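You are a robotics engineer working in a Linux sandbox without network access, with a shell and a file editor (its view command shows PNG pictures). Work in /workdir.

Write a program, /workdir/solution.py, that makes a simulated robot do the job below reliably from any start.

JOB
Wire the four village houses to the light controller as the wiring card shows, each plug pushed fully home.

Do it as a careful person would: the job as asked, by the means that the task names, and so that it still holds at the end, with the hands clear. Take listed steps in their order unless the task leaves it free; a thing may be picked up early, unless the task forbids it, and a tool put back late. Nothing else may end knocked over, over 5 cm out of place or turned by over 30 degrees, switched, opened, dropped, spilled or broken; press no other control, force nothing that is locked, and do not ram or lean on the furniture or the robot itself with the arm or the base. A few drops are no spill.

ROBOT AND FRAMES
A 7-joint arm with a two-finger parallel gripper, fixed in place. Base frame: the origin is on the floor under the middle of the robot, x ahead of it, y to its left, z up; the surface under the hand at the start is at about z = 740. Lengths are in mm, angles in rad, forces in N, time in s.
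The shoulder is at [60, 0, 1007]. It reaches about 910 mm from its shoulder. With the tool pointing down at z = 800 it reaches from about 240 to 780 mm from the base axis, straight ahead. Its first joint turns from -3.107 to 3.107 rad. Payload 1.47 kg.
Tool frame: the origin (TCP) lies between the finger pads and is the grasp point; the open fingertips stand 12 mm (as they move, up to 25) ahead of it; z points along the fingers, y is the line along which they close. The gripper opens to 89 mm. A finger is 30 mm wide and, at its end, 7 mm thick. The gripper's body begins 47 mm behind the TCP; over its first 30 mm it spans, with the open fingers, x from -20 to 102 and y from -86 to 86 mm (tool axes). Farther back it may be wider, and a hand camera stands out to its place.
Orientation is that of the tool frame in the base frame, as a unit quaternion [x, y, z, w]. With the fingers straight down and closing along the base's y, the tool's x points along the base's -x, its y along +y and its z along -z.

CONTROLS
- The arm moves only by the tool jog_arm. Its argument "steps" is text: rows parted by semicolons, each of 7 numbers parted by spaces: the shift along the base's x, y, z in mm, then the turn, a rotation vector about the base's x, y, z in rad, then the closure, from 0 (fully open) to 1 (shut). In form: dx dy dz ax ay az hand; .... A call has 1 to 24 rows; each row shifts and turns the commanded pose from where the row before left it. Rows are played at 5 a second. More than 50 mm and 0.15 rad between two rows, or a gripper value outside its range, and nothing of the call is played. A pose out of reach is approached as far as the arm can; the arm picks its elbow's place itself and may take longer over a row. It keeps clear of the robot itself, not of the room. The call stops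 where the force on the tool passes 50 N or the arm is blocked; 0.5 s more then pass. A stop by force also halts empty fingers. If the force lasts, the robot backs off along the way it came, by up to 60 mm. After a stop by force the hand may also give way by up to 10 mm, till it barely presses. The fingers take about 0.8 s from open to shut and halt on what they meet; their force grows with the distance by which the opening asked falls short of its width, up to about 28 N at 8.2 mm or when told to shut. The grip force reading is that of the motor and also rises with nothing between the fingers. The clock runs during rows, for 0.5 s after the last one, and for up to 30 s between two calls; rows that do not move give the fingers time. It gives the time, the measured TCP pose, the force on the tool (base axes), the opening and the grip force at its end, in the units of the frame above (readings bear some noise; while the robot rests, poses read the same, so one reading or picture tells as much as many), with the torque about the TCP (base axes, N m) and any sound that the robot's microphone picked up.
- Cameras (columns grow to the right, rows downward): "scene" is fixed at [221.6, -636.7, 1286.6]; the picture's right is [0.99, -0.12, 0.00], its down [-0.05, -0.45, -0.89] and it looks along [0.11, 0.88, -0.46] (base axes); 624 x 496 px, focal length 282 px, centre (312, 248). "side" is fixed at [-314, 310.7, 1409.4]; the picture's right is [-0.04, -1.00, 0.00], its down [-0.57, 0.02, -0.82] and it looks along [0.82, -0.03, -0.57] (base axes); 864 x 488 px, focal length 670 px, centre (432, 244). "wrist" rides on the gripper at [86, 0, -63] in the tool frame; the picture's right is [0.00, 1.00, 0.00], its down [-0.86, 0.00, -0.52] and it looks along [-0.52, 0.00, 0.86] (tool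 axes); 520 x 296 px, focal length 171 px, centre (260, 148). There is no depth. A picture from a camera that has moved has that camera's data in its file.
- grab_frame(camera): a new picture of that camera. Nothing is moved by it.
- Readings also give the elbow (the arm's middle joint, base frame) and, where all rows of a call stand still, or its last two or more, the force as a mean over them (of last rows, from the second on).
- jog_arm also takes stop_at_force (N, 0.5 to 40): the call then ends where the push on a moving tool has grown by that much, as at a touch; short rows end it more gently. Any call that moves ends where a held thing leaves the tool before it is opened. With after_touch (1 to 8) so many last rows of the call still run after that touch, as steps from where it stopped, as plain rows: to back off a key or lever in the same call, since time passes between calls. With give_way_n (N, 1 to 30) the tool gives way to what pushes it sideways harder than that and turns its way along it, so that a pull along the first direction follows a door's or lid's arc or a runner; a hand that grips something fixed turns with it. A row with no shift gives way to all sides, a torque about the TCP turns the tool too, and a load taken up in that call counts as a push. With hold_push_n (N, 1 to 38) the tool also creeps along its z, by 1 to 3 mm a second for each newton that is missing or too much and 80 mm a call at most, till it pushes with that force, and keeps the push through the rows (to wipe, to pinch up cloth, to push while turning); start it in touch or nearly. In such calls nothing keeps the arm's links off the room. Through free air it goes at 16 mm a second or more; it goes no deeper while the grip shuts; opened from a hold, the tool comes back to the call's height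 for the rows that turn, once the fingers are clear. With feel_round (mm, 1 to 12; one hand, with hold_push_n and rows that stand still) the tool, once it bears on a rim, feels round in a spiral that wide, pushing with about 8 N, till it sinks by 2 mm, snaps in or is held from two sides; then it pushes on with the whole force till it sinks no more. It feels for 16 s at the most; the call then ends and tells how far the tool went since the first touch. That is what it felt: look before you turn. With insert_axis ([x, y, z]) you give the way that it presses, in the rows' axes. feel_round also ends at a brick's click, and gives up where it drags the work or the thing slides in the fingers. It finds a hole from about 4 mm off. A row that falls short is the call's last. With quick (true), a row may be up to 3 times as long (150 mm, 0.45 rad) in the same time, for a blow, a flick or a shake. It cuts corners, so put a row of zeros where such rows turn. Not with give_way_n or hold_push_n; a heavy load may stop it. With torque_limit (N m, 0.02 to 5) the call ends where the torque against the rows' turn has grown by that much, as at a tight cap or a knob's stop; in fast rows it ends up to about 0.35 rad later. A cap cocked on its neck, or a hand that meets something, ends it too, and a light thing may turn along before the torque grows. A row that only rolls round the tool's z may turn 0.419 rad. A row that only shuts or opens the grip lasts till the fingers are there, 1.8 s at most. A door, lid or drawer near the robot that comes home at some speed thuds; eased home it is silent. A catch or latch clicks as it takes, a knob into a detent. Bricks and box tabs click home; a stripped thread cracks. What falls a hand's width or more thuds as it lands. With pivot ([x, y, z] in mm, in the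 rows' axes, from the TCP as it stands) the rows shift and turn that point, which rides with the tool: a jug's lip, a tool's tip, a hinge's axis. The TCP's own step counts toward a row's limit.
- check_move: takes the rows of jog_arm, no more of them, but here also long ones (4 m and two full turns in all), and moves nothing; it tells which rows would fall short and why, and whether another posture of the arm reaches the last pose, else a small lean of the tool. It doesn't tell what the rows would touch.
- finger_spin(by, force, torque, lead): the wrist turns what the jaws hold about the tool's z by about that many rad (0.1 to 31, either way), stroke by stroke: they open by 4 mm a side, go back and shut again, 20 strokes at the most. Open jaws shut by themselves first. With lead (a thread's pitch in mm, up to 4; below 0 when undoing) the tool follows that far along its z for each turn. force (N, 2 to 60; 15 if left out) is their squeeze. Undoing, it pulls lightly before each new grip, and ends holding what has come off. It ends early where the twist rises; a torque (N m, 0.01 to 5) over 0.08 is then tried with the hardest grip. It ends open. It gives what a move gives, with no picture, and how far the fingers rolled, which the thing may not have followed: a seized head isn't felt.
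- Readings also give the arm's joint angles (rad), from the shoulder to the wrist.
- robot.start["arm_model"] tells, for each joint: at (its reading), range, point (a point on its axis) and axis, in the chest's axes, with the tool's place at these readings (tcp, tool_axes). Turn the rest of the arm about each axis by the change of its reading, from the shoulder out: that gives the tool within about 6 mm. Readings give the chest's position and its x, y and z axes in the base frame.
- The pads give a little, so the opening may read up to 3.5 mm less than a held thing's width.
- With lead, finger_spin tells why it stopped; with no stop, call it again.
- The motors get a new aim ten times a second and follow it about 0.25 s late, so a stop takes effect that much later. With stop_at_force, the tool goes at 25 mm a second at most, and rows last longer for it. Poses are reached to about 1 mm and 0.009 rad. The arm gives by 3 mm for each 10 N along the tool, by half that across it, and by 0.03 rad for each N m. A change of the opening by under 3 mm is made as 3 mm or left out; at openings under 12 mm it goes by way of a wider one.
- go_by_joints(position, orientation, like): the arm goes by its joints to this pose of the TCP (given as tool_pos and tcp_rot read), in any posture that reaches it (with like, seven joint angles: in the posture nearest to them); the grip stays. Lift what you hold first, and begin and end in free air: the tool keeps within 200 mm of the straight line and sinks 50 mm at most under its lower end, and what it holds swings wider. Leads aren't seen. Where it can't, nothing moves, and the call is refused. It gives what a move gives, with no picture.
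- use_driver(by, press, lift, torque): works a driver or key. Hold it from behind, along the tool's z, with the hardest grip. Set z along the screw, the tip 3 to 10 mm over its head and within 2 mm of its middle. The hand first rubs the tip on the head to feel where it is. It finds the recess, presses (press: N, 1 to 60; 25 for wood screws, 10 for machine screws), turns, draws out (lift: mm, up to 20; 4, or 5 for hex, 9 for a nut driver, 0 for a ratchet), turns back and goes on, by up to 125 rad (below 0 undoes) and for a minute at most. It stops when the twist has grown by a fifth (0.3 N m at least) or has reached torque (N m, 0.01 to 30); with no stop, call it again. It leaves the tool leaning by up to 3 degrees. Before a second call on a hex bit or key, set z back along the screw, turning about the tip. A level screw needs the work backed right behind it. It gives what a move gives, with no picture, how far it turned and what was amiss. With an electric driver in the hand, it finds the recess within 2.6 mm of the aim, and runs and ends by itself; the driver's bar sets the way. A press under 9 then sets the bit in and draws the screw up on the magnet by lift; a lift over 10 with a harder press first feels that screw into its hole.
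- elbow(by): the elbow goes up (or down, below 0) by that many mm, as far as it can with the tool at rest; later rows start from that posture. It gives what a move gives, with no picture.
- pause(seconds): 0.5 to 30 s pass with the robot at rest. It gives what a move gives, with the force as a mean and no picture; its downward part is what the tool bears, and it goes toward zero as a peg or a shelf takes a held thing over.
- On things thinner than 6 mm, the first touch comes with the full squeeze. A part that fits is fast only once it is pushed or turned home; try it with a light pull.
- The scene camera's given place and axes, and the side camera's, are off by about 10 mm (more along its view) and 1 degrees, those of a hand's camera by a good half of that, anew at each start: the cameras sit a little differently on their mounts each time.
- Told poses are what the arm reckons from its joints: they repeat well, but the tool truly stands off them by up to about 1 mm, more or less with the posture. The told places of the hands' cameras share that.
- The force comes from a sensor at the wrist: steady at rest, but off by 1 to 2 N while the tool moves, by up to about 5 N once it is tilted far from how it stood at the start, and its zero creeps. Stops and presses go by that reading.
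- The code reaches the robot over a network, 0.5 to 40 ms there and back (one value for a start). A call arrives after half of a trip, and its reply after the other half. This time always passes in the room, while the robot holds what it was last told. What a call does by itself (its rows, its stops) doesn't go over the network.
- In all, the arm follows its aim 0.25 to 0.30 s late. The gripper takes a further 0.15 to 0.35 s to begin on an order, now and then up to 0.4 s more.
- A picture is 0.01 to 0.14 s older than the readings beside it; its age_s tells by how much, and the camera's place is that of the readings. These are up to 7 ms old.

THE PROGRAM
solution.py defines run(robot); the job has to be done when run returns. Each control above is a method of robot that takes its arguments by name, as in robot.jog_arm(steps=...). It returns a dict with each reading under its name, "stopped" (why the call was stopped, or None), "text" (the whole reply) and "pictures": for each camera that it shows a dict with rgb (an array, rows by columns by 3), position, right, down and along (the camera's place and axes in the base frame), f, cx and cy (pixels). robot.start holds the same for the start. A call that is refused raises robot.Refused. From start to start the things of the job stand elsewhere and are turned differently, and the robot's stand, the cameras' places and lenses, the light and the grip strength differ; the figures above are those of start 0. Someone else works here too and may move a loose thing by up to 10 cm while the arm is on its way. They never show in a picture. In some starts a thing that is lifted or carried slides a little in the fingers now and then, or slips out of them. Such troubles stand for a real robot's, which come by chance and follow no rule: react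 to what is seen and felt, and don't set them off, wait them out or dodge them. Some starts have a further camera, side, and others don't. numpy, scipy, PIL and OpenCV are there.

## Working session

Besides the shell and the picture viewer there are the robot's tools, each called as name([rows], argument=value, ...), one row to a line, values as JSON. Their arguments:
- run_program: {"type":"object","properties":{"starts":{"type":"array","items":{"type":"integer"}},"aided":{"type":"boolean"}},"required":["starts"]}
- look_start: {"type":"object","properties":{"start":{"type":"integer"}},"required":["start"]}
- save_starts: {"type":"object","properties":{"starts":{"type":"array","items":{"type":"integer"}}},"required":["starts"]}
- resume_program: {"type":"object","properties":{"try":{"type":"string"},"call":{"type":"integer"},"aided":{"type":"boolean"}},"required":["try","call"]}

Start 0 reads:
t: 0.0
tool_pos: [343.0, 173.6, 1107.2]
tcp_rot: [0.0, 1.0, 0.0, 0.0]
ft_force: [0.0, 0.0, 0.0]
moment: [0.0, 0.0, 0.0]
grip_width: 88.9
grasp_force: 0.0
joint angles: [0.948, -0.51, -0.286, 2.093, -0.138, 1.541, -2.442]
elbow: [14.0, -89.0, 1287.0]
chest position: [-0.0, -0.0, 1006.9]
chest axes: [[1.0, 0.0002, 0.0], [-0.0002, 1.0, 0.0], [0.0, 0.0, 1.0]]
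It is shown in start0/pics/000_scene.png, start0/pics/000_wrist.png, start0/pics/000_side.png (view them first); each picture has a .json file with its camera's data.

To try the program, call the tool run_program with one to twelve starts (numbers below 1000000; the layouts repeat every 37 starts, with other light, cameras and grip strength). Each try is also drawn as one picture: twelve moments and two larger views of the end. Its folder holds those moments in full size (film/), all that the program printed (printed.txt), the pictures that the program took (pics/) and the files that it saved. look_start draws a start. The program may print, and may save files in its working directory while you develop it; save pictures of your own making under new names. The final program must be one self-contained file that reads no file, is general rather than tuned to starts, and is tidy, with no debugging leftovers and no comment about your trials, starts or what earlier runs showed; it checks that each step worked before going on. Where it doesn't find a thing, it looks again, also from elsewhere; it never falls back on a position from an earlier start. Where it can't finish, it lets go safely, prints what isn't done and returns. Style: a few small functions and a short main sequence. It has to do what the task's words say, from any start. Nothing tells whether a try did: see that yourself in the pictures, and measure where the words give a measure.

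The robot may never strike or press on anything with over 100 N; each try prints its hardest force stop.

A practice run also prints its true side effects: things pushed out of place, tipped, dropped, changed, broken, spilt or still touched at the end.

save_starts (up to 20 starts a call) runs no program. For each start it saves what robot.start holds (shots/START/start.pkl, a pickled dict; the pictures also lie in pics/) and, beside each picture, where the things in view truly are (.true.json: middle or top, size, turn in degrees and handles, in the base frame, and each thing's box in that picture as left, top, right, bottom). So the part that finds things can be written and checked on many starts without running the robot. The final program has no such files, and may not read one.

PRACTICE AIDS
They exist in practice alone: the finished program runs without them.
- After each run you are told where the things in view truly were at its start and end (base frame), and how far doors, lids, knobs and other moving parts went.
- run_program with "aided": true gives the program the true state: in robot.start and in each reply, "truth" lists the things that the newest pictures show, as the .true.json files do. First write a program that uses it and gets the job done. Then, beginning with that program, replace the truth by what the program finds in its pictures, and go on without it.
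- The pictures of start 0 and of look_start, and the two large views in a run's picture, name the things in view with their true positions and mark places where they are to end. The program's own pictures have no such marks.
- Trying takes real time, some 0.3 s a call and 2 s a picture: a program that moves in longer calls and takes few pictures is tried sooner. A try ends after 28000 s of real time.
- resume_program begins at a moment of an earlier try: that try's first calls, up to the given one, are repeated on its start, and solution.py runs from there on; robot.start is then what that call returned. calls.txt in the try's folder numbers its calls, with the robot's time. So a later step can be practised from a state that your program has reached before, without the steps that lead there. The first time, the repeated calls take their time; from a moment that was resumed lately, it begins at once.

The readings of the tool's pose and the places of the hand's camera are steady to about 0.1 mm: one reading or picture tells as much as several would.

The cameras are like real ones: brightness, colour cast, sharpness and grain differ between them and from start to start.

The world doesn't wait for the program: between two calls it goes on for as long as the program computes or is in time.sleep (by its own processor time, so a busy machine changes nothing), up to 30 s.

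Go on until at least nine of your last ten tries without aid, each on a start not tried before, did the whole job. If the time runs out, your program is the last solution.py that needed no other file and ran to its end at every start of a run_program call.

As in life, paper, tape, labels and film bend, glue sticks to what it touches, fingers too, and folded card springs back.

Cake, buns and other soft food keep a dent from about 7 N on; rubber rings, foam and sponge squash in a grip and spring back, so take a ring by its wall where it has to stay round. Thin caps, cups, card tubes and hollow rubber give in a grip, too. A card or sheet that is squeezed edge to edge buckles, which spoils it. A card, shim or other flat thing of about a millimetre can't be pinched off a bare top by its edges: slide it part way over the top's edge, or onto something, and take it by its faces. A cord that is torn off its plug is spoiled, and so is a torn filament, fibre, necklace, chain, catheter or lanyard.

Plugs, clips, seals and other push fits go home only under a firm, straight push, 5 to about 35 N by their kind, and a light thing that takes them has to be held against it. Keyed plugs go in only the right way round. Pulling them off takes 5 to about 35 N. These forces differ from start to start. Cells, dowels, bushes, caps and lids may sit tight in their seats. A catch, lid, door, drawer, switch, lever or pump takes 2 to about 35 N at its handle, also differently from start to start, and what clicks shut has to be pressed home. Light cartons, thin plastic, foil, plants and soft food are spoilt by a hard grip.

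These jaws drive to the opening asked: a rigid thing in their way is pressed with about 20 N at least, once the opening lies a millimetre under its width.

```bash
cd /workdir; ls -laR . | head -50; cat start0/pics/*.json; nproc; free -g; python3 -c "import cv2, scipy, numpy; print(cv2.__version__, scipy.__version__, numpy.__version__)"; pip list 2>/dev/null
```

```text
.:
total 16
drwxr-xr-x  4 agent agent 4096 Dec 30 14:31 .
drwxr-xr-x 22 root  root  4096 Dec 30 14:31 ..
drwxr-xr-x  2 agent agent 4096 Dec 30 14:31 pics
drwxr-xr-x  3 agent agent 4096 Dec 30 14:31 start0

./pics:
total 8
drwxr-xr-x 2 agent agent 4096 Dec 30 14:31 .
drwxr-xr-x 4 agent agent 4096 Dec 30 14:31 ..

./start0:
total 12
drwxr-xr-x 3 agent agent 4096 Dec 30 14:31 .
drwxr-xr-x 4 agent agent 4096 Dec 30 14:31 ..
drwxr-xr-x 2 agent agent 4096 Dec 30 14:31 pics

./start0/pics:
total 1604
drwxr-xr-x 2 agent agent   4096 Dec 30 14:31 .
drwxr-xr-x 3 agent agent   4096 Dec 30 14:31 ..
-rw-r--r-- 1 agent agent    195 Jan  1  1970 000_scene.json
-rw-r--r-- 1 agent agent 644082 Jan  1  1970 000_scene.png
-rw-r--r-- 1 agent agent    197 Jan  1  1970 000_side.json
-rw-r--r-- 1 agent agent 680199 Jan  1  1970 000_side.png
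-rw-r--r-- 1 agent agent    194 Jan  1  1970 000_wrist.json
-rw-r--r-- 1 agent agent 289289 Jan  1  1970 000_wrist.png
{"position": [221.6, -636.7, 1286.6], "right": [0.9927, -0.1203, 0.0], "down": [-0.0547, -0.4517, -0.8905], "along": [0.1071, 0.884, -0.455], "f": 281.5, "cx": 312.0, "cy": 248.0, "age_s": 0.103}{"position": [-314.0, 310.7, 1409.4], "right": [-0.0413, -0.9991, 0.0], "down": [-0.5688, 0.0235, -0.8222], "along": [0.8215, -0.034, -0.5693], "f": 670.4, "cx": 432.0, "cy": 244.0, "age_s": 0.062}{"position": [257.2, 174.5, 1170.6], "right": [-0.0001, 1.0, 0.0004], "down": [0.8558, -0.0003, 0.5174], "along": [0.5174, 0.0004, -0.8558], "f": 170.9, "cx": 260.0, "cy": 148.0, "age_s": 0.031}2
               total        used        free      shared  buff/cache   available
Mem:               3           0           3           0           0           3
Swap:              0           0           0
4.12.0 1.16.1 2.3.5
```

View /workdir/start0/pics/000_scene.png

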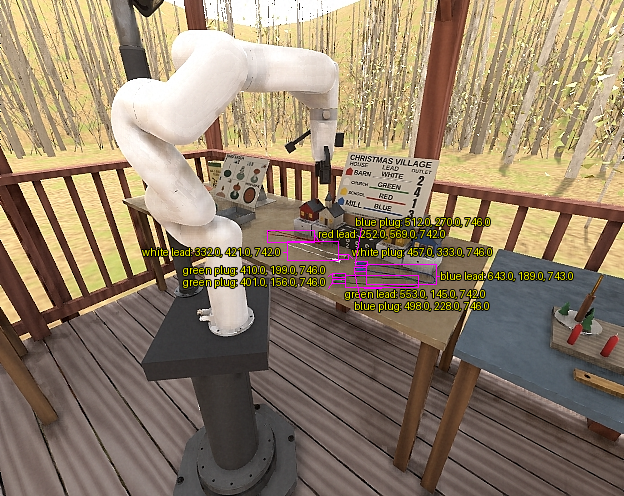

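View /workdir/start0/pics/000_wrist.png

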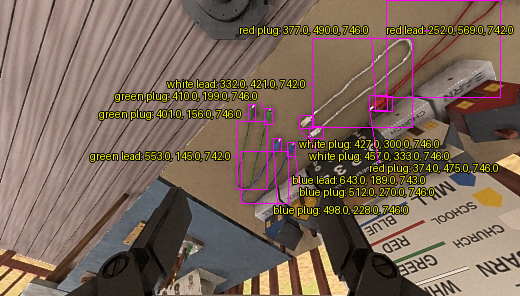

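View /workdir/start0/pics/000_side.png

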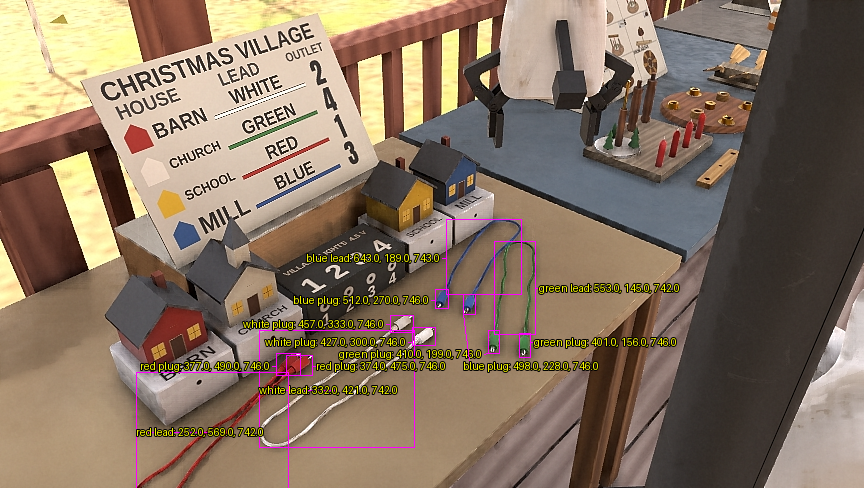

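save_starts(starts=[0,1,2,3,4,5,6,7,8,9,10,11,12,13,14,15,16,17,18,19])

```text
shots/0: start.pkl, pics/000_scene.true.json, pics/000_wrist.true.json, pics/000_side.true.json
shots/1: start.pkl, pics/000_scene.true.json, pics/000_wrist.true.json, pics/000_side.true.json
shots/2: start.pkl, pics/000_scene.true.json, pics/000_wrist.true.json, pics/000_side.true.json
shots/3: start.pkl, pics/000_scene.true.json, pics/000_wrist.true.json, pics/000_side.true.json
shots/4: start.pkl, pics/000_scene.true.json, pics/000_wrist.true.json, pics/000_side.true.json
shots/5: start.pkl, pics/000_scene.true.json, pics/000_wrist.true.json, pics/000_side.true.json
shots/6: start.pkl, pics/000_scene.true.json, pics/000_wrist.true.json, pics/000_side.true.json
shots/7: start.pkl, pics/000_scene.true.json, pics/000_wrist.true.json, pics/000_side.true.json
shots/8: start.pkl, pics/000_scene.true.json, pics/000_wrist.true.json, pics/000_side.true.json
shots/9: start.pkl, pics/000_scene.true.json, pics/000_wrist.true.json, pics/000_side.true.json
shots/10: start.pkl, pics/000_scene.true.json, pics/000_wrist.true.json, pics/000_side.true.json
shots/11: start.pkl, pics/000_scene.true.json, pics/000_wrist.true.json, pics/000_side.true.json
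shots/12: start.pkl, pics/000_scene.true.json, pics/000_wrist.true.json, pics/000_side.true.json
shots/13: start.pkl, pics/000_scene.true.json, pics/000_wrist.true.json, pics/000_side.true.json
shots/14: start.pkl, pics/000_scene.true.json, pics/000_wrist.true.json, pics/000_side.true.json
shots/15: start.pkl, pics/000_scene.true.json, pics/000_wrist.true.json, pics/000_side.true.json
shots/16: start.pkl, pics/000_scene.true.json, pics/000_wrist.true.json, pics/000_side.true.json
shots/17: start.pkl, pics/000_scene.true.json, pics/000_wrist.true.json, pics/000_side.true.json
shots/18: start.pkl, pics/000_scene.true.json, pics/000_wrist.true.json, pics/000_side.true.json
shots/19: start.pkl, pics/000_scene.true.json, pics/000_wrist.true.json, pics/000_side.true.json
```

```bash
cd /workdir; ls shots/0 shots/0/pics; cat shots/0/pics/000_side.true.json; echo; python3 -c "
import pickle
d=pickle.load(open('shots/0/start.pkl','rb'))
for k,v in d.items():
    if k=='pictures':
        for c,p in v.items(): print(c,{a:(b if a!='rgb' else b.shape) for a,b in p.items()})
    else: print(k,v)
"
```

```text
shots/0:
pics
start.pkl

shots/0/pics:
000_scene.json
000_scene.png
000_scene.true.json
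000_side.json
000_side.png
000_side.true.json
000_wrist.json
000_wrist.png
000_wrist.true.json
{"time_s": 0.0, "things": [{"name": "white lead", "centre": [332.0, 421.0, 742.0], "corners": [[412.0, 315.0, 746.0], [442.0, 347.0, 746.0], [262.0, 510.0, 742.0], [238.0, 487.0, 742.0]], "top_z": 746.0, "box": [259, 330, 414, 447]}, {"name": "white plug", "centre": [427.0, 300.0, 746.0], "size": [14.0, 14.0, 46.0], "yaw": 46.0, "tilt": 90, "foot_top_z": [737.0, 756.0], "box": [412, 327, 435, 345]}, {"name": "white plug", "centre": [457.0, 333.0, 746.0], "size": [14.0, 14.0, 46.0], "yaw": 46.0, "tilt": 90, "foot_top_z": [737.0, 756.0], "box": [390, 315, 413, 332]}, {"name": "green lead", "centre": [553.0, 145.0, 742.0], "corners": [[664.0, 106.0, 742.0], [669.0, 138.0, 742.0], [431.0, 195.0, 746.0], [421.0, 152.0, 746.0]], "top_z": 746.0, "box": [494, 241, 535, 334]}, {"name": "green plug", "centre": [401.0, 156.0, 746.0], "size": [14.0, 14.0, 46.0], "yaw": 78.0, "tilt": 90, "foot_top_z": [737.0, 756.0], "box": [519, 333, 530, 357]}, {"name": "green plug", "centre": [410.0, 199.0, 746.0], "size": [14.0, 14.0, 46.0], "yaw": 78.0, "tilt": 90, "foot_top_z": [737.0, 756.0], "box": [488, 330, 499, 353]}, {"name": "red lead", "centre": [252.0, 569.0, 742.0], "corners": [[358.0, 489.0, 746.0], [360.0, 502.0, 746.0], [161.0, 643.0, 742.0], [144.0, 615.0, 742.0]], "top_z": 746.0, "box": [136, 372, 288, 488]}, {"name": "red plug", "centre": [374.0, 475.0, 746.0], "size": [14.0, 14.0, 46.0], "yaw": 49.0, "tilt": 90, "foot_top_z": [737.0, 756.0], "box": [286, 355, 312, 375]}, {"name": "red plug", "centre": [377.0, 490.0, 746.0], "size": [14.0, 14.0, 46.0], "yaw": 57.0, "tilt": 90, "foot_top_z": [737.0, 756.0], "box": [276, 353, 300, 375]}, {"name": "blue lead", "centre": [643.0, 189.0, 743.0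], "corners": [[731.0, 116.0, 742.0], [744.0, 155.0, 744.0], [531.0, 263.0, 746.0], [517.0, 221.0, 746.0]], "top_z": 746.0, "box": [446, 219, 521, 294]}, {"name": "blue plug", "centre": [498.0, 228.0, 746.0], "size": [14.0, 14.0, 46.0], "yaw": 71.0, "tilt": 90, "foot_top_z": [737.0, 756.0], "box": [463, 294, 475, 314]}, {"name": "blue plug", "centre": [512.0, 270.0, 746.0], "size": [14.0, 14.0, 46.0], "yaw": 71.0, "tilt": 90, "foot_top_z": [737.0, 756.0], "box": [435, 289, 448, 308]}]}
stopped None
text t: 0.0
tool_pos: [343.0, 173.6, 1107.2]
tcp_rot: [0.0, 1.0, 0.0, 0.0]
ft_force: [0.0, 0.0, 0.0]
moment: [0.0, 0.0, 0.0]
grip_width: 88.9
grasp_force: 0.0
joint angles: [0.948, -0.51, -0.286, 2.093, -0.138, 1.541, -2.442]
elbow: [14.0, -89.0, 1287.0]
chest position: [-0.0, -0.0, 1006.9]
chest axes: [[1.0, 0.0002, 0.0], [-0.0002, 1.0, 0.0], [0.0, 0.0, 1.0]]
t 0.0
tool_pos [343.0, 173.6, 1107.2]
tcp_rot [0.0, 1.0, 0.0, 0.0]
ft_force [0.0, 0.0, 0.0]
moment [0.0, 0.0, 0.0]
grip_width 88.9
grasp_force 0.0
joint angles [0.948, -0.51, -0.286, 2.093, -0.138, 1.541, -2.442]
elbow [14.0, -89.0, 1287.0]
chest position [-0.0, -0.0, 1006.9]
chest axes [[1.0, 0.0002, 0.0], [-0.0002, 1.0, 0.0], [0.0, 0.0, 1.0]]
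scene {'position': array([ 221.6, -636.7, 1286.6]), 'right': array([ 0.9927, -0.1203,  0.    ]), 'down': array([-0.0547, -0.4517, -0.8905]), 'along': array([ 0.1071,  0.884 , -0.455 ]), 'f': 281.5, 'cx': 312.0, 'cy': 248.0, 'age_s': 0.103, 'rgb': (496, 624, 3)}
wrist {'position': array([ 257.2,  174.5, 1170.6]), 'right': array([-1.e-04,  1.e+00,  4.e-04]), 'down': array([ 8.558e-01, -3.000e-04,  5.174e-01]), 'along': array([ 5.174e-01,  4.000e-04, -8.558e-01]), 'f': 170.9, 'cx': 260.0, 'cy': 148.0, 'age_s': 0.031, 'rgb': (296, 520, 3)}
side {'position': array([-314. ,  310.7, 1409.4]), 'right': array([-0.0413, -0.9991,  0.    ]), 'down': array([-0.5688,  0.0235, -0.8222]), 'along': array([ 0.8215, -0.034 , -0.5693]), 'f': 670.4, 'cx': 432.0, 'cy': 244.0, 'age_s': 0.062, 'rgb': (488, 864, 3)}
arm_model {'at': [0.94754, -0.50964, -0.28641, 2.09265, -0.13823, 1.54147, -2.44224], 'range': [[-3.05433, 3.05433], [-2.02458, 2.05949], [-3.05433, 3.05433], [-0.05236, 3.15905], [-3.05433, 3.05433], [-1.65806, 3.10669], [-3.05433, 3.05433]], 'point': [[60.0, 0.0, 0.0], [60.0, 0.0, 0.0], [-23.4, -116.1, 255.8], [14.3, -89.0, 280.3], [284.7, 124.8, 347.0], [284.7, 124.8, 347.0], [342.9, 173.7, 250.0]], 'axis': [[0.0, 0.0, 1.0], [-0.812, 0.5837, 0.0], [-0.2847, -0.3961, 0.8729], [-0.6349, 0.7602, 0.1379], [0.7645, 0.6439, -0.0294], [-0.6442, 0.7649, 0.0001], [-0.0001, 0.0, -1.0]], 'slides': [False, False, False, False, False, False, False], 'tcp': [342.8, 173.8, 100.2], 'tool_axes': [[-1.0, -0.0006, 0.0001], [-0.0006, 1.0, 0.0], [-0.0001, 0.0, -1.0]]}
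```

save_starts(starts=[20,21,22,23,24,25,26,27,28,29,30,31,32,33,34,35,36])

```text
shots/20: start.pkl, pics/000_scene.true.json, pics/000_wrist.true.json, pics/000_side.true.json
shots/21: start.pkl, pics/000_scene.true.json, pics/000_wrist.true.json, pics/000_side.true.json
shots/22: start.pkl, pics/000_scene.true.json, pics/000_wrist.true.json, pics/000_side.true.json
shots/23: start.pkl, pics/000_scene.true.json, pics/000_wrist.true.json, pics/000_side.true.json
shots/24: start.pkl, pics/000_scene.true.json, pics/000_wrist.true.json, pics/000_side.true.json
shots/25: start.pkl, pics/000_scene.true.json, pics/000_wrist.true.json, pics/000_side.true.json
shots/26: start.pkl, pics/000_scene.true.json, pics/000_wrist.true.json, pics/000_side.true.json
shots/27: start.pkl, pics/000_scene.true.json, pics/000_wrist.true.json, pics/000_side.true.json
shots/28: start.pkl, pics/000_scene.true.json, pics/000_wrist.true.json, pics/000_side.true.json
shots/29: start.pkl, pics/000_scene.true.json, pics/000_wrist.true.json, pics/000_side.true.json
shots/30: start.pkl, pics/000_scene.true.json, pics/000_wrist.true.json, pics/000_side.true.json
shots/31: start.pkl, pics/000_scene.true.json, pics/000_wrist.true.json, pics/000_side.true.json
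shots/32: start.pkl, pics/000_scene.true.json, pics/000_wrist.true.json, pics/000_side.true.json
shots/33: start.pkl, pics/000_scene.true.json, pics/000_wrist.true.json, pics/000_side.true.json
shots/34: start.pkl, pics/000_scene.true.json, pics/000_wrist.true.json, pics/000_side.true.json
shots/35: start.pkl, pics/000_scene.true.json, pics/000_wrist.true.json, pics/000_side.true.json
shots/36: start.pkl, pics/000_scene.true.json, pics/000_wrist.true.json, pics/000_side.true.json
```

```bash
cd /workdir; mkdir -p tmp; cat > tmp/ov.py <<'E'
import pickle, json, numpy as np, cv2, glob
for s in range(37):
    d=pickle.load(open(f'shots/{s}/start.pkl','rb'))
    th={}
    for f in glob.glob(f'shots/{s}/pics/*.true.json'):
        for t in json.load(open(f))['things']:
            th[(t['name'],tuple(t['centre']))]=t
    pl=[t for t in th.values() if 'plug' in t['name']]
    c=np.array([t['centre'] for t in pl])
    print(s,d['tool_pos'],d['tcp_rot'],[(k,p['rgb'].shape[:2],round(p['f'])) for k,p in d['pictures'].items()],len(pl),c.min(0),c.max(0), set(k[0].split()[0] for k in th), set(tuple(t['size']) for t in pl), d['chest position'])
E
python3 tmp/ov.py
```

```text
0 [343.0, 173.6, 1107.2] [0.0, 1.0, 0.0, 0.0] [('scene', (496, 624), 282), ('wrist', (296, 520), 171), ('side', (488, 864), 670)] 8 [374. 156. 746.] [512. 490. 746.] {'blue', 'white', 'green', 'red'} {(14.0, 14.0, 46.0)} [-0.0, -0.0, 1006.9]
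1 [178.2, 415.9, 1039.4] [0.001, 1.0, 0.0, 0.0] [('scene', (496, 624), 280), ('wrist', (296, 520), 171), ('side', (488, 864), 532)] 8 [333. 128. 746.] [589. 438. 746.] {'blue', 'white', 'green', 'red'} {(14.0, 14.0, 46.0)} [0.2, -0.1, 1006.9]
2 [386.3, -64.0, 1102.2] [0.0, 1.0, 0.0, 0.0] [('scene', (496, 624), 243), ('wrist', (296, 520), 171), ('side', (488, 864), 570)] 8 [295. 103. 746.] [640. 333. 746.] {'blue', 'white', 'green', 'red'} {(14.0, 14.0, 46.0)} [0.0, 0.0, 1006.9]
3 [387.0, 151.0, 1035.2] [0.0, 1.0, 0.0, 0.001] [('scene', (496, 624), 294), ('wrist', (296, 520), 171), ('side', (488, 864), 489)] 8 [ 271. -356.  746.] [479. -23. 746.] {'blue', 'white', 'green', 'red'} {(14.0, 14.0, 46.0)} [-0.1, 0.1, 1007.0]
4 [306.6, 402.1, 1015.3] [0.0, 1.0, 0.0, 0.0] [('scene', (496, 624), 284), ('wrist', (296, 520), 171), ('side', (488, 864), 496)] 8 [278. 162. 746.] [473. 421. 746.] {'white', 'wiring', 'red', 'blue', 'green'} {(14.0, 14.0, 46.0)} [0.0, 0.1, 1006.9]
5 [414.8, -126.5, 1074.9] [0.001, 1.0, 0.0, 0.001] [('scene', (496, 624), 316), ('wrist', (296, 520), 171), ('side', (488, 864), 504)] 8 [ 271. -224.  746.] [491.  60. 746.] {'blue', 'white', 'green', 'red'} {(14.0, 14.0, 46.0)} [-0.1, -0.1, 1007.1]
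6 [244.3, 371.4, 1044.6] [-0.001, 1.0, 0.0, 0.0] [('scene', (496, 624), 261), ('wrist', (296, 520), 171), ('side', (488, 864), 585)] 8 [337. 177. 746.] [581. 430. 746.] {'blue', 'white', 'green', 'red'} {(14.0, 14.0, 46.0)} [0.0, 0.2, 1006.9]
7 [136.2, 394.7, 1044.9] [-0.001, 1.0, 0.0, 0.0] [('scene', (496, 624), 266), ('wrist', (296, 520), 171), ('side', (488, 864), 670)] 8 [247. 124. 746.] [598. 348. 746.] {'blue', 'white', 'green', 'red'} {(14.0, 14.0, 46.0)} [-0.0, -0.0, 1007.1]
8 [529.5, -70.0, 1039.1] [0.0, 1.0, 0.0, 0.0] [('scene', (496, 624), 217), ('wrist', (296, 520), 171), ('side', (488, 864), 584)] 8 [319. 103. 746.] [483. 451. 746.] {'blue', 'white', 'green', 'red'} {(14.0, 14.0, 46.0)} [-0.3, 0.0, 1007.1]
9 [335.2, 325.9, 1006.8] [-0.002, 1.0, -0.001, 0.001] [('scene', (496, 624), 285), ('wrist', (296, 520), 171), ('side', (488, 864), 664)] 8 [235.  94. 746.] [542. 398. 746.] {'blue', 'white', 'green', 'red'} {(14.0, 14.0, 46.0)} [-0.0, -0.1, 1007.0]
10 [271.6, 393.3, 1030.0] [0.001, 1.0, 0.0, 0.0] [('scene', (496, 624), 292), ('wrist', (296, 520), 171), ('side', (488, 864), 606)] 8 [230. 226. 746.] [538. 499. 746.] {'blue', 'white', 'green', 'red'} {(14.0, 14.0, 46.0)} [0.1, 0.0, 1007.1]
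11 [377.8, 102.9, 1081.2] [0.0, 1.0, 0.0, 0.0] [('scene', (496, 624), 252), ('wrist', (296, 520), 171), ('side', (488, 864), 568)] 8 [318. 123. 746.] [615. 390. 747.] {'blue', 'white', 'green', 'red'} {(14.0, 14.0, 46.0)} [0.0, 0.1, 1006.9]
12 [209.9, 414.0, 1087.3] [0.0, 1.0, 0.0, -0.001] [('scene', (496, 624), 246), ('wrist', (296, 520), 171), ('side', (488, 864), 580)] 8 [193. 201. 746.] [508. 454. 746.] {'blue', 'white', 'green', 'red'} {(14.0, 14.0, 46.0)} [0.0, -0.1, 1007.2]
13 [449.7, -107.9, 1069.5] [0.0, 1.0, 0.001, 0.0] [('scene', (496, 624), 241), ('wrist', (296, 520), 171), ('side', (488, 864), 611)] 8 [331. 197. 746.] [541. 360. 750.] {'blue', 'white', 'green', 'red'} {(14.0, 14.0, 46.0)} [0.1, 0.0, 1007.2]
14 [391.0, 12.7, 1106.6] [0.001, 1.0, 0.001, 0.0] [('scene', (496, 624), 231), ('wrist', (296, 520), 171), ('side', (488, 864), 590)] 8 [331.  95. 746.] [501. 411. 746.] {'blue', 'white', 'green', 'red'} {(14.0, 14.0, 46.0)} [-0.0, 0.0, 1007.2]
15 [415.7, 203.2, 1033.8] [-0.001, 1.0, 0.0, 0.0] [('scene', (496, 624), 239), ('wrist', (296, 520), 171), ('side', (488, 864), 620)] 8 [391.  84. 746.] [617. 311. 746.] {'blue', 'white', 'green', 'red'} {(14.0, 14.0, 46.0)} [-0.1, -0.0, 1007.0]
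16 [461.4, 40.4, 1025.6] [0.0, 1.0, 0.0, 0.0] [('scene', (496, 624), 277), ('wrist', (296, 520), 171), ('side', (488, 864), 618)] 8 [375. 191. 746.] [670. 378. 746.] {'blue', 'white', 'green', 'red'} {(14.0, 14.0, 46.0)} [0.1, -0.0, 1007.1]
17 [249.2, -371.7, 1092.9] [0.0, 1.0, 0.001, 0.0] [('scene', (496, 624), 311), ('wrist', (296, 520), 171), ('side', (488, 864), 670)] 8 [ 268. -400.  746.] [499. -85. 746.] {'blue', 'white', 'green', 'red'} {(14.0, 14.0, 46.0)} [0.2, 0.1, 1007.1]
18 [139.0, 392.7, 1066.7] [0.001, 1.0, -0.001, 0.0] [('scene', (496, 624), 302), ('wrist', (296, 520), 171), ('side', (488, 864), 518)] 8 [310.  93. 746.] [525. 361. 746.] {'blue', 'white', 'green', 'red'} {(14.0, 14.0, 46.0)} [0.1, -0.1, 1007.2]
19 [373.8, 176.2, 1028.1] [-0.003, 1.0, -0.001, 0.0] [('scene', (496, 624), 265), ('wrist', (296, 520), 171), ('side', (488, 864), 670)] 8 [323. 134. 746.] [630. 350. 746.] {'blue', 'white', 'green', 'red'} {(14.0, 14.0, 46.0)} [0.0, -0.0, 1007.1]
20 [482.4, -13.2, 1026.4] [0.0, 1.0, -0.001, 0.0] [('scene', (496, 624), 209), ('wrist', (296, 520), 171), ('side', (488, 864), 560)] 8 [181. 181. 746.] [431. 351. 746.] {'blue', 'white', 'green', 'red'} {(14.0, 14.0, 46.0)} [-0.0, 0.0, 1007.0]
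21 [372.7, 46.5, 1088.3] [-0.002, 1.0, 0.0, 0.001] [('scene', (496, 624), 246), ('wrist', (296, 520), 171), ('side', (488, 864), 670)] 8 [306. 124. 746.] [543. 402. 746.] {'blue', 'white', 'green', 'red'} {(14.0, 14.0, 46.0)} [0.2, 0.0, 1007.2]
22 [390.0, 364.6, 1109.8] [0.0, 1.0, 0.0, 0.0] [('scene', (496, 624), 267), ('wrist', (296, 520), 171), ('side', (488, 864), 582)] 8 [285. -14. 746.] [633. 291. 746.] {'white', 'wiring', 'red', 'blue', 'green'} {(14.0, 14.0, 46.0)} [0.0, 0.1, 1007.2]
23 [139.9, 334.3, 1069.2] [0.0, 1.0, 0.0, 0.001] [('scene', (496, 624), 255), ('wrist', (296, 520), 171), ('side', (488, 864), 622)] 8 [366.  56. 746.] [502. 316. 746.] {'blue', 'white', 'green', 'red'} {(14.0, 14.0, 46.0)} [0.1, 0.2, 1006.9]
24 [382.0, 86.7, 1094.9] [0.0, 1.0, 0.0, 0.0] [('scene', (496, 624), 242), ('wrist', (296, 520), 171), ('side', (488, 864), 670)] 8 [422. 101. 746.] [659. 420. 746.] {'blue', 'white', 'green', 'red'} {(14.0, 14.0, 46.0)} [-0.1, 0.2, 1006.9]
25 [427.3, -85.7, 1080.1] [0.0, 1.0, -0.002, 0.0] [('scene', (496, 624), 245), ('wrist', (296, 520), 171), ('side', (488, 864), 546)] 8 [214.  70. 746.] [640. 271. 750.] {'blue', 'white', 'green', 'red'} {(14.0, 14.0, 46.0)} [0.1, 0.1, 1007.0]
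26 [389.1, 40.4, 1103.7] [0.0, 1.0, 0.0, 0.0] [('scene', (496, 624), 286), ('wrist', (296, 520), 171), ('side', (488, 864), 670)] 8 [425.  77. 746.] [573. 386. 747.] {'blue', 'white', 'green', 'red'} {(14.0, 14.0, 46.0)} [-0.0, 0.2, 1006.9]
27 [360.7, -105.8, 1100.0] [0.0, 1.0, 0.0, 0.0] [('scene', (496, 624), 238), ('wrist', (296, 520), 171), ('side', (488, 864), 615)] 8 [ 311. -277.  746.] [458. 108. 747.] {'blue', 'white', 'green', 'red'} {(14.0, 14.0, 46.0)} [-0.1, 0.2, 1006.9]
28 [390.6, -33.5, 1110.5] [0.002, 1.0, 0.0, 0.0] [('scene', (496, 624), 232), ('wrist', (296, 520), 171), ('side', (488, 864), 523)] 8 [ 288. -336.  746.] [530. -39. 746.] {'blue', 'white', 'green', 'red'} {(14.0, 14.0, 46.0)} [-0.0, 0.0, 1007.1]
29 [53.1, 472.9, 1054.8] [0.0, 1.0, 0.0, 0.0] [('scene', (496, 624), 209), ('wrist', (296, 520), 171), ('side', (488, 864), 485)] 8 [100. 260. 746.] [404. 523. 746.] {'white', 'wiring', 'red', 'blue', 'green'} {(14.0, 14.0, 46.0)} [0.1, 0.1, 1006.9]
30 [421.6, 108.0, 1040.7] [0.0, 1.0, 0.0, 0.0] [('scene', (496, 624), 299), ('wrist', (296, 520), 171), ('side', (488, 864), 558)] 8 [174. 240. 746.] [537. 411. 746.] {'blue', 'white', 'green', 'red'} {(14.0, 14.0, 46.0)} [0.0, -0.1, 1007.2]
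31 [413.5, 337.9, 1052.2] [0.001, 1.0, 0.0, 0.0] [('scene', (496, 624), 240), ('wrist', (296, 520), 171), ('side', (488, 864), 561)] 8 [378. -12. 746.] [561. 294. 746.] {'white', 'wiring', 'red', 'blue', 'green'} {(14.0, 14.0, 46.0)} [0.0, -0.3, 1007.0]
32 [130.6, 349.1, 1068.9] [-0.001, 1.0, -0.002, 0.0] [('scene', (496, 624), 320), ('wrist', (296, 520), 171), ('side', (488, 864), 670)] 8 [455.  32. 746.] [643. 378. 746.] {'blue', 'white', 'green', 'red'} {(14.0, 14.0, 46.0)} [0.0, -0.1, 1006.9]
33 [412.6, 215.5, 1050.7] [0.0, 1.0, 0.0, 0.0] [('scene', (496, 624), 280), ('wrist', (296, 520), 171), ('side', (488, 864), 670)] 8 [320. 119. 746.] [567. 542. 746.] {'blue', 'white', 'green', 'red'} {(14.0, 14.0, 46.0)} [-0.1, 0.1, 1007.1]
34 [430.4, 315.7, 1034.6] [0.0, 1.0, 0.0, -0.001] [('scene', (496, 624), 255), ('wrist', (296, 520), 171), ('side', (488, 864), 670)] 8 [408. 162. 746.] [615. 449. 746.] {'blue', 'white', 'green', 'red'} {(14.0, 14.0, 46.0)} [0.2, 0.0, 1007.2]
35 [369.8, 128.8, 1102.4] [0.0, 1.0, 0.0, 0.0] [('scene', (496, 624), 250), ('wrist', (296, 520), 171), ('side', (488, 864), 670)] 8 [303. 129. 746.] [512. 338. 746.] {'blue', 'white', 'green', 'red'} {(14.0, 14.0, 46.0)} [-0.0, -0.1, 1007.0]
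36 [299.7, -338.9, 1110.1] [0.0, 1.0, 0.0, 0.0] [('scene', (496, 624), 236), ('wrist', (296, 520), 171), ('side', (488, 864), 612)] 8 [ 319. -261.  746.] [500. -21. 746.] {'blue', 'white', 'green', 'red'} {(14.0, 14.0, 46.0)} [-0.0, 0.0, 1007.0]
```

```bash
cd /workdir; cat > tmp/mont.py <<'E'
import pickle, json, numpy as np, cv2, glob
def mont(ims, cols):
    h=max(i.shape[0] for i in ims); w=max(i.shape[1] for i in ims)
    rows=(len(ims)+cols-1)//cols
    M=np.zeros((rows*h,cols*w,3),np.uint8)
    for k,i in enumerate(ims):
        M[(k//cols)*h:(k//cols)*h+i.shape[0],(k%cols)*w:(k%cols)*w+i.shape[1]]=i
    return M
if __name__=='__main__':
  for g in range(0,37,6):
    ims=[]
    for s in range(g,min(g+6,37)):
        d=pickle.load(open(f'shots/{s}/start.pkl','rb'))
        im=d['pictures']['side']['rgb'][:,:,::-1].copy()
        cv2.putText(im,str(s),(5,25),0,1,(255,0,255),2)
        ims.append(im)
    cv2.imwrite(f'tmp/side_{g}.png',mont(ims,2))
E
python3 tmp/mont.py; grep -h -o '{"name": "wiring[^}]*}' shots/*/pics/*.true.json
```

```text
{"name": "wiring card", "centre": [694.0, 476.0, 917.0], "size": [420.0, 192.0, 354.0], "yaw": -41.0, "tilt": 0, "foot_top_z": [740.0, 1094.0], "box": [228, 188, 319, 272]}
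{"name": "wiring card", "centre": [694.0, 476.0, 917.0], "size": [420.0, 192.0, 354.0], "yaw": -41.0, "tilt": 0, "foot_top_z": [740.0, 1094.0], "box": [472, 14, 720, 261]}
{"name": "wiring card", "centre": [694.0, 476.0, 917.0], "size": [420.0, 192.0, 354.0], "yaw": -41.0, "tilt": 0, "foot_top_z": [740.0, 1094.0], "box": [229, 133, 498, 296]}
{"name": "wiring card", "centre": [132.0, 789.0, 917.0], "size": [420.0, 192.0, 354.0], "yaw": 7.0, "tilt": 0, "foot_top_z": [740.0, 1094.0], "box": [413, 198, 624, 496]}
{"name": "wiring card", "centre": [132.0, 789.0, 917.0], "size": [420.0, 192.0, 354.0], "yaw": 7.0, "tilt": 0, "foot_top_z": [740.0, 1094.0], "box": [505, 0, 751, 245]}
{"name": "wiring card", "centre": [132.0, 789.0, 917.0], "size": [420.0, 192.0, 354.0], "yaw": 7.0, "tilt": 0, "foot_top_z": [740.0, 1094.0], "box": [338, 5, 520, 296]}
{"name": "wiring card", "centre": [739.0, 489.0, 917.0], "size": [420.0, 192.0, 354.0], "yaw": -47.0, "tilt": 0, "foot_top_z": [740.0, 1094.0], "box": [271, 202, 353, 277]}
{"name": "wiring card", "centre": [739.0, 489.0, 917.0], "size": [420.0, 192.0, 354.0], "yaw": -47.0, "tilt": 0, "foot_top_z": [740.0, 1094.0], "box": [541, 0, 835, 299]}
{"name": "wiring card", "centre": [739.0, 489.0, 917.0], "size": [420.0, 192.0, 354.0], "yaw": -47.0, "tilt": 0, "foot_top_z": [740.0, 1094.0], "box": [234, 148, 502, 296]}
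{"name": "wiring card", "centre": [595.0, 640.0, 917.0], "size": [420.0, 192.0, 354.0], "yaw": -44.0, "tilt": 0, "foot_top_z": [740.0, 1094.0], "box": [275, 115, 370, 207]}
{"name": "wiring card", "centre": [595.0, 640.0, 917.0], "size": [420.0, 192.0, 354.0], "yaw": -44.0, "tilt": 0, "foot_top_z": [740.0, 1094.0], "box": [487, 0, 730, 272]}
{"name": "wiring card", "centre": [595.0, 640.0, 917.0], "size": [420.0, 192.0, 354.0], "yaw": -44.0, "tilt": 0, "foot_top_z": [740.0, 1094.0], "box": [269, 135, 520, 296]}
```

View /workdir/tmp/side_0.png

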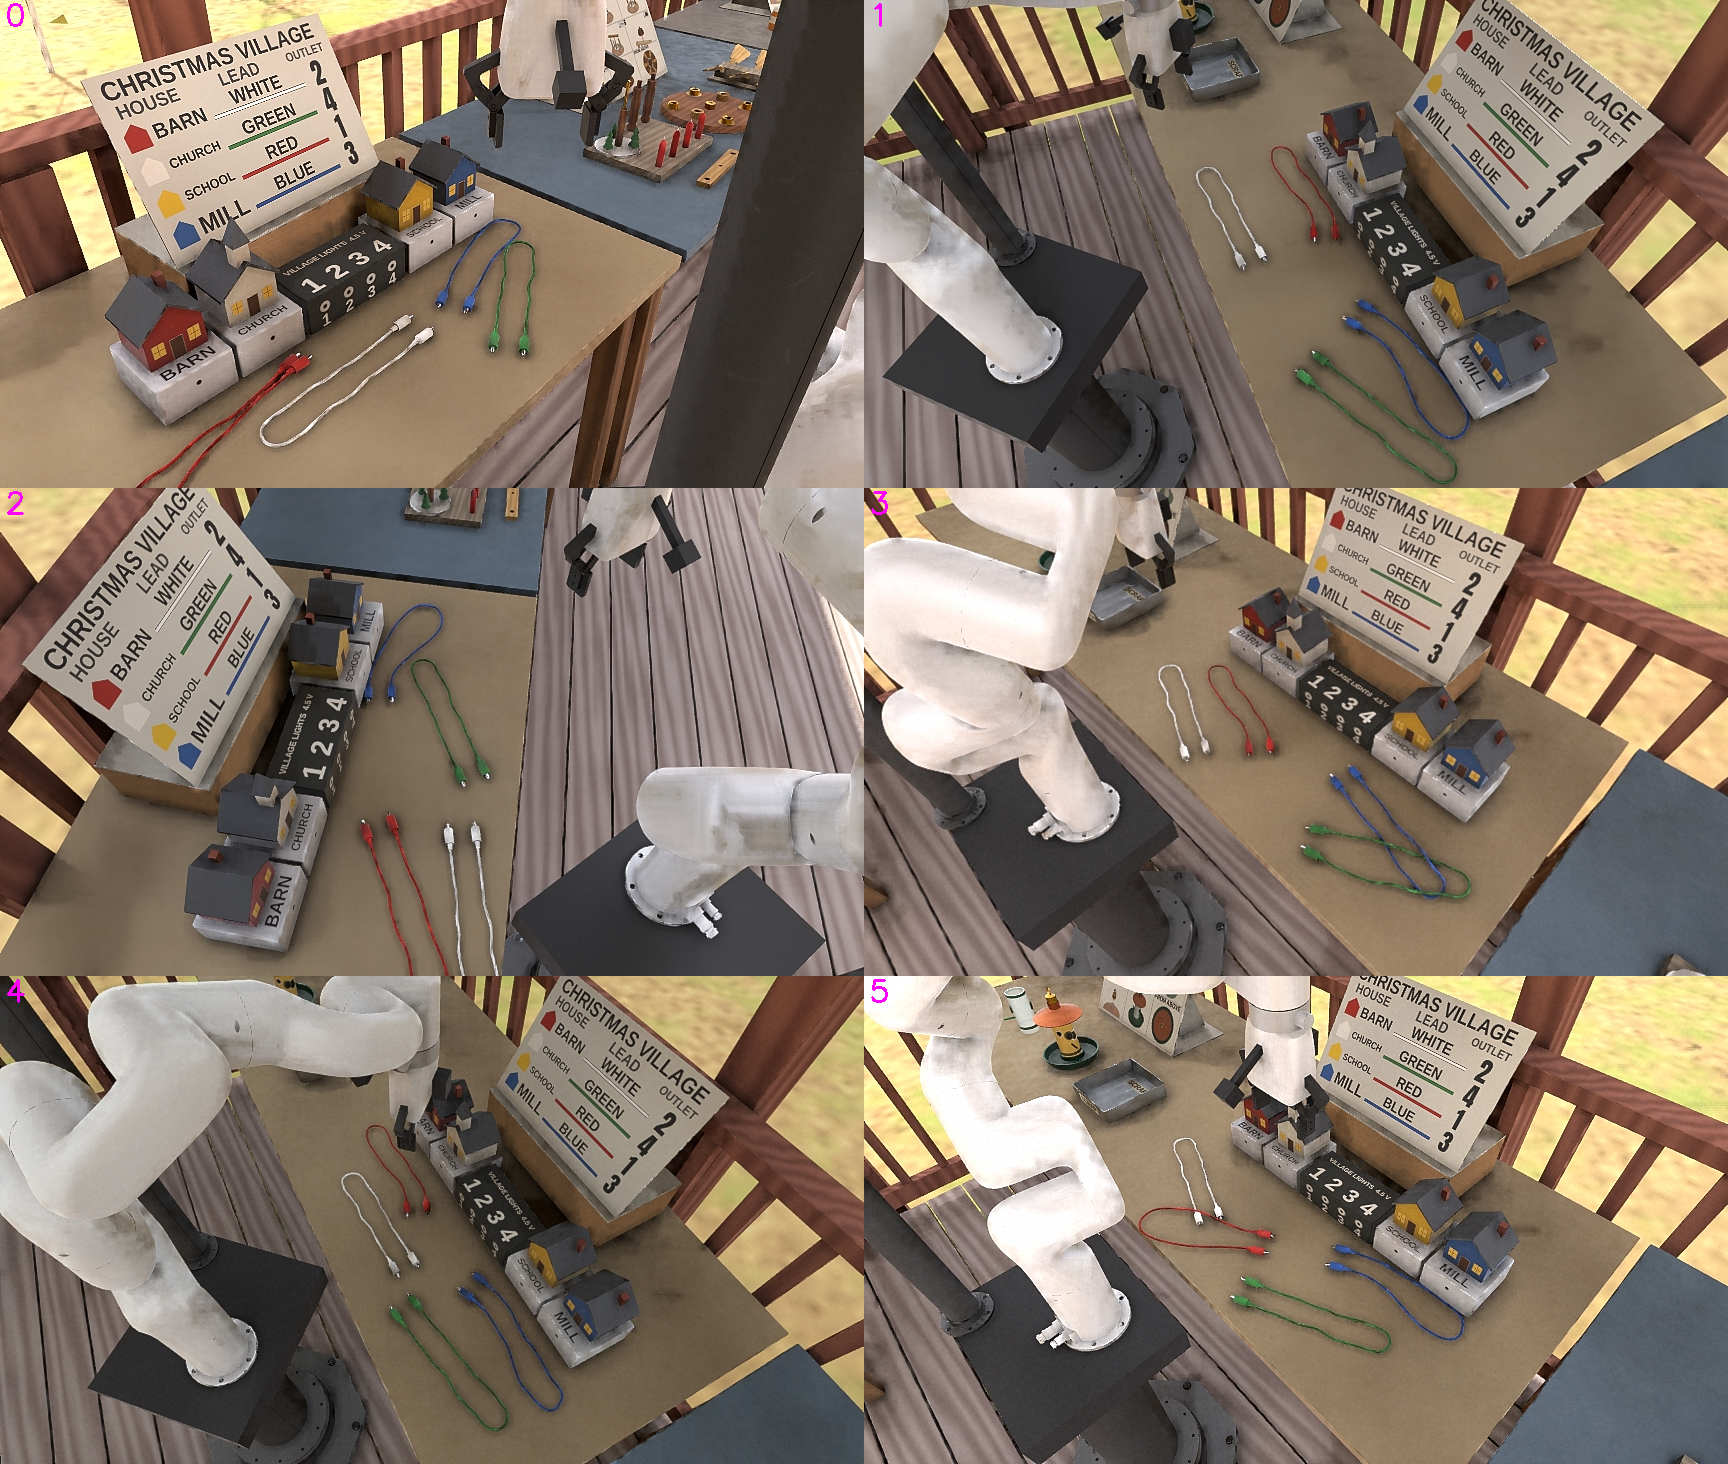

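View /workdir/tmp/side_6.png

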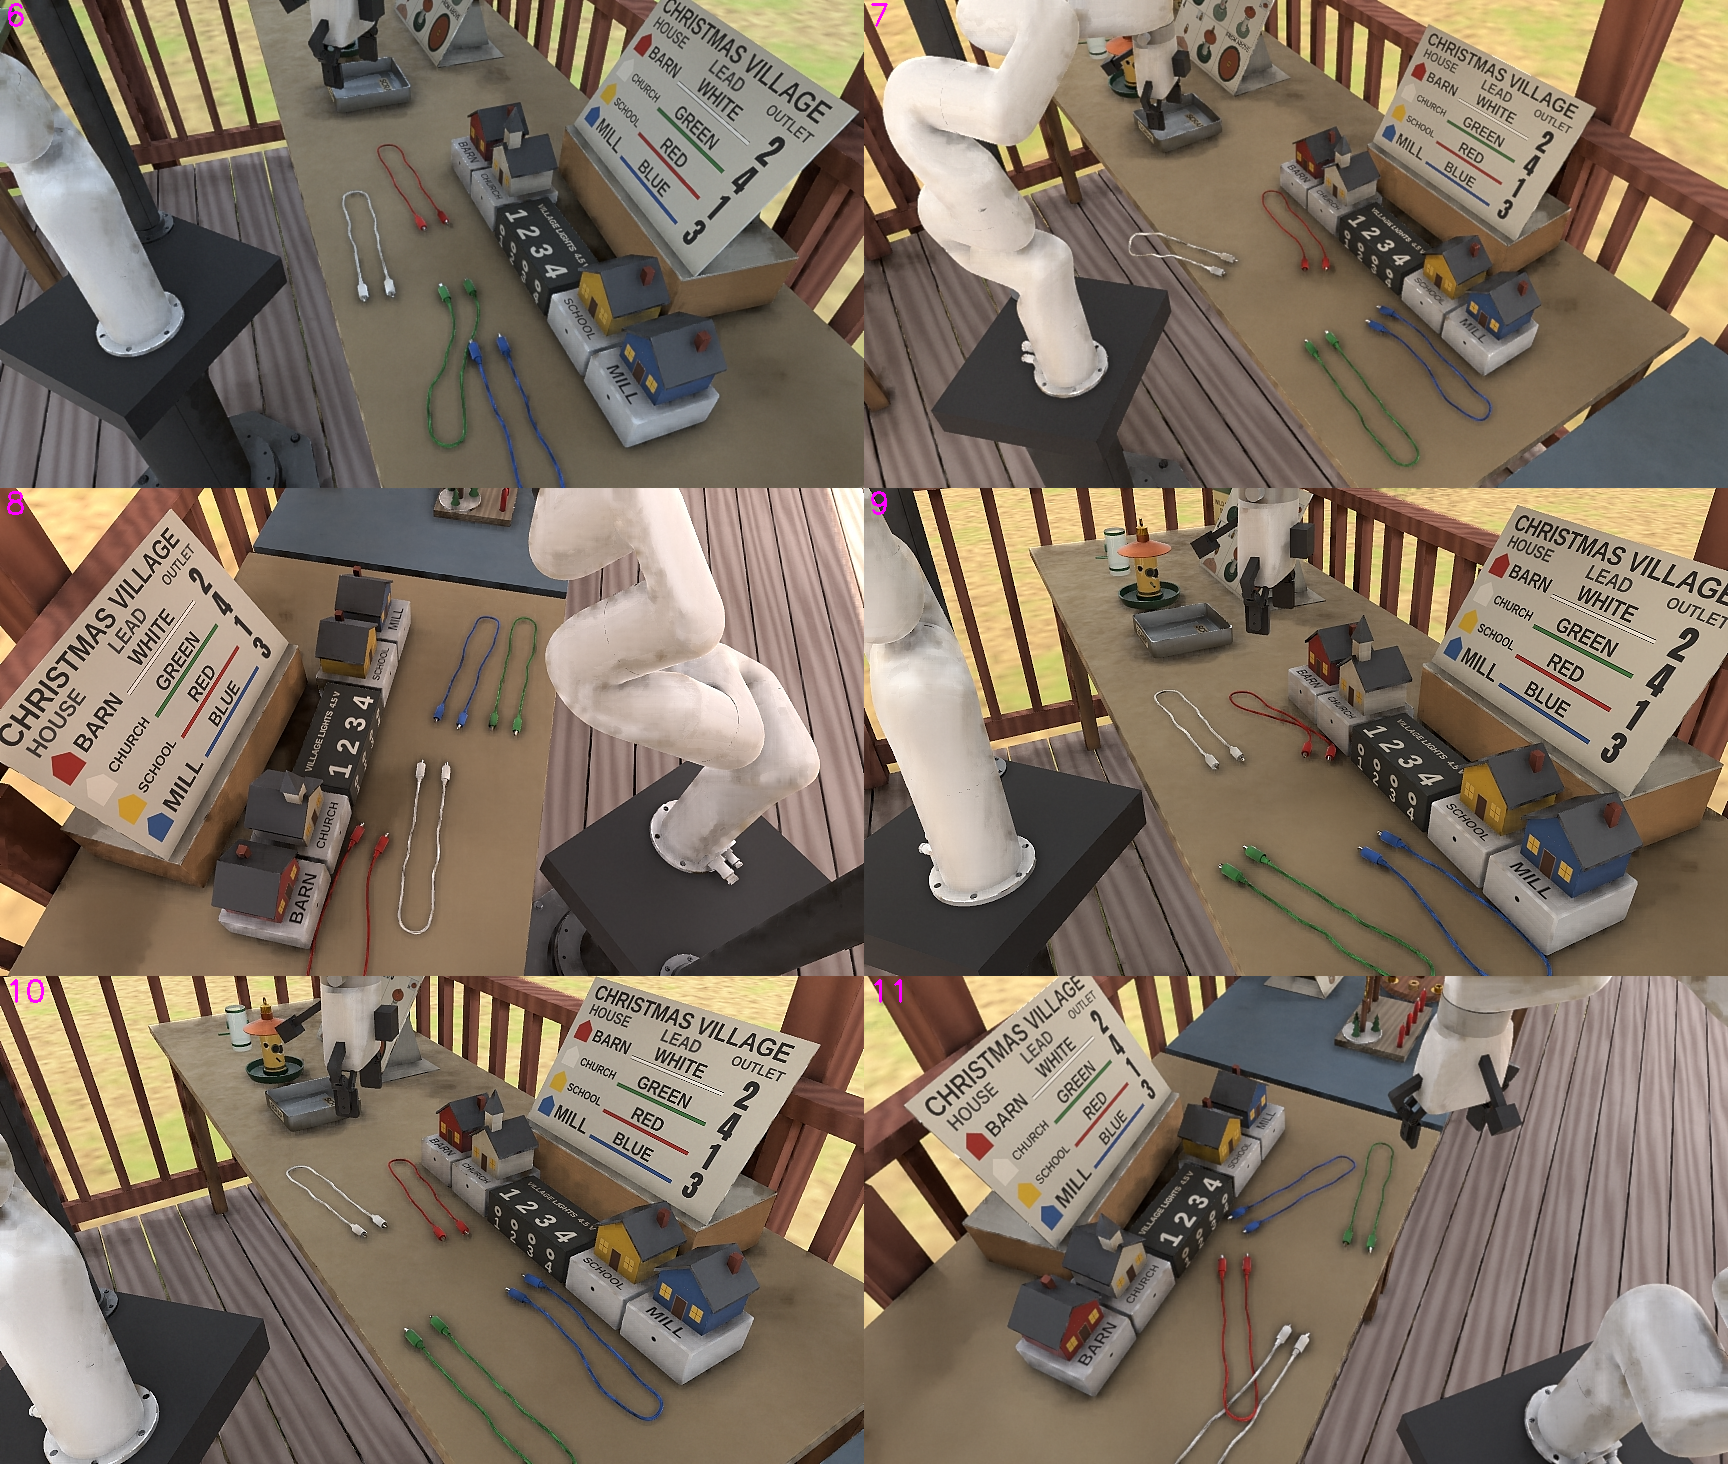

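```bash
cd /workdir; cat > tmp/mont2.py <<'E'
import pickle, json, numpy as np, cv2, glob
from mont import mont
for g in (12,25):
    ims=[]
    for s in range(g,min(g+(13 if g==12 else 12),37)):
        d=pickle.load(open(f'shots/{s}/start.pkl','rb'))
        im=d['pictures']['side']['rgb'][:,:,::-1].copy()
        im=cv2.resize(im,None,fx=.7,fy=.7,interpolation=cv2.INTER_AREA)
        cv2.putText(im,str(s),(5,25),0,1,(255,0,255),2)
        ims.append(im)
    cv2.imwrite(f'tmp/sideb_{g}.png',mont(ims,3))
E
PYTHONPATH=tmp python3 tmp/mont2.py
```

```text
Traceback (most recent call last):
  File "/workdir/tmp/mont2.py", line 1, in <module>
    import pickle, json, numpy as np, cv2, glob
ModuleNotFoundError: No module named 'cv2'
```

View /workdir/tmp/sideb_12.png

```text
The path /workdir/tmp/sideb_12.png does not exist. Please provide a valid path.
```

View /workdir/tmp/sideb_25.png

```text
The path /workdir/tmp/sideb_25.png does not exist. Please provide a valid path.
```

```bash
cd /workdir; echo $PYTHONPATH; which python3; python3 --version; python3 tmp/mont2.py; ls $PYTHONPATH; which gcc g++
```

```text
/bin/python3
which: no gcc in (/usr/local/sbin:/usr/local/bin:/usr/sbin:/usr/bin:/sbin:/bin)
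which: no g++ in (/usr/local/sbin:/usr/local/bin:/usr/sbin:/usr/bin:/sbin:/bin)
```

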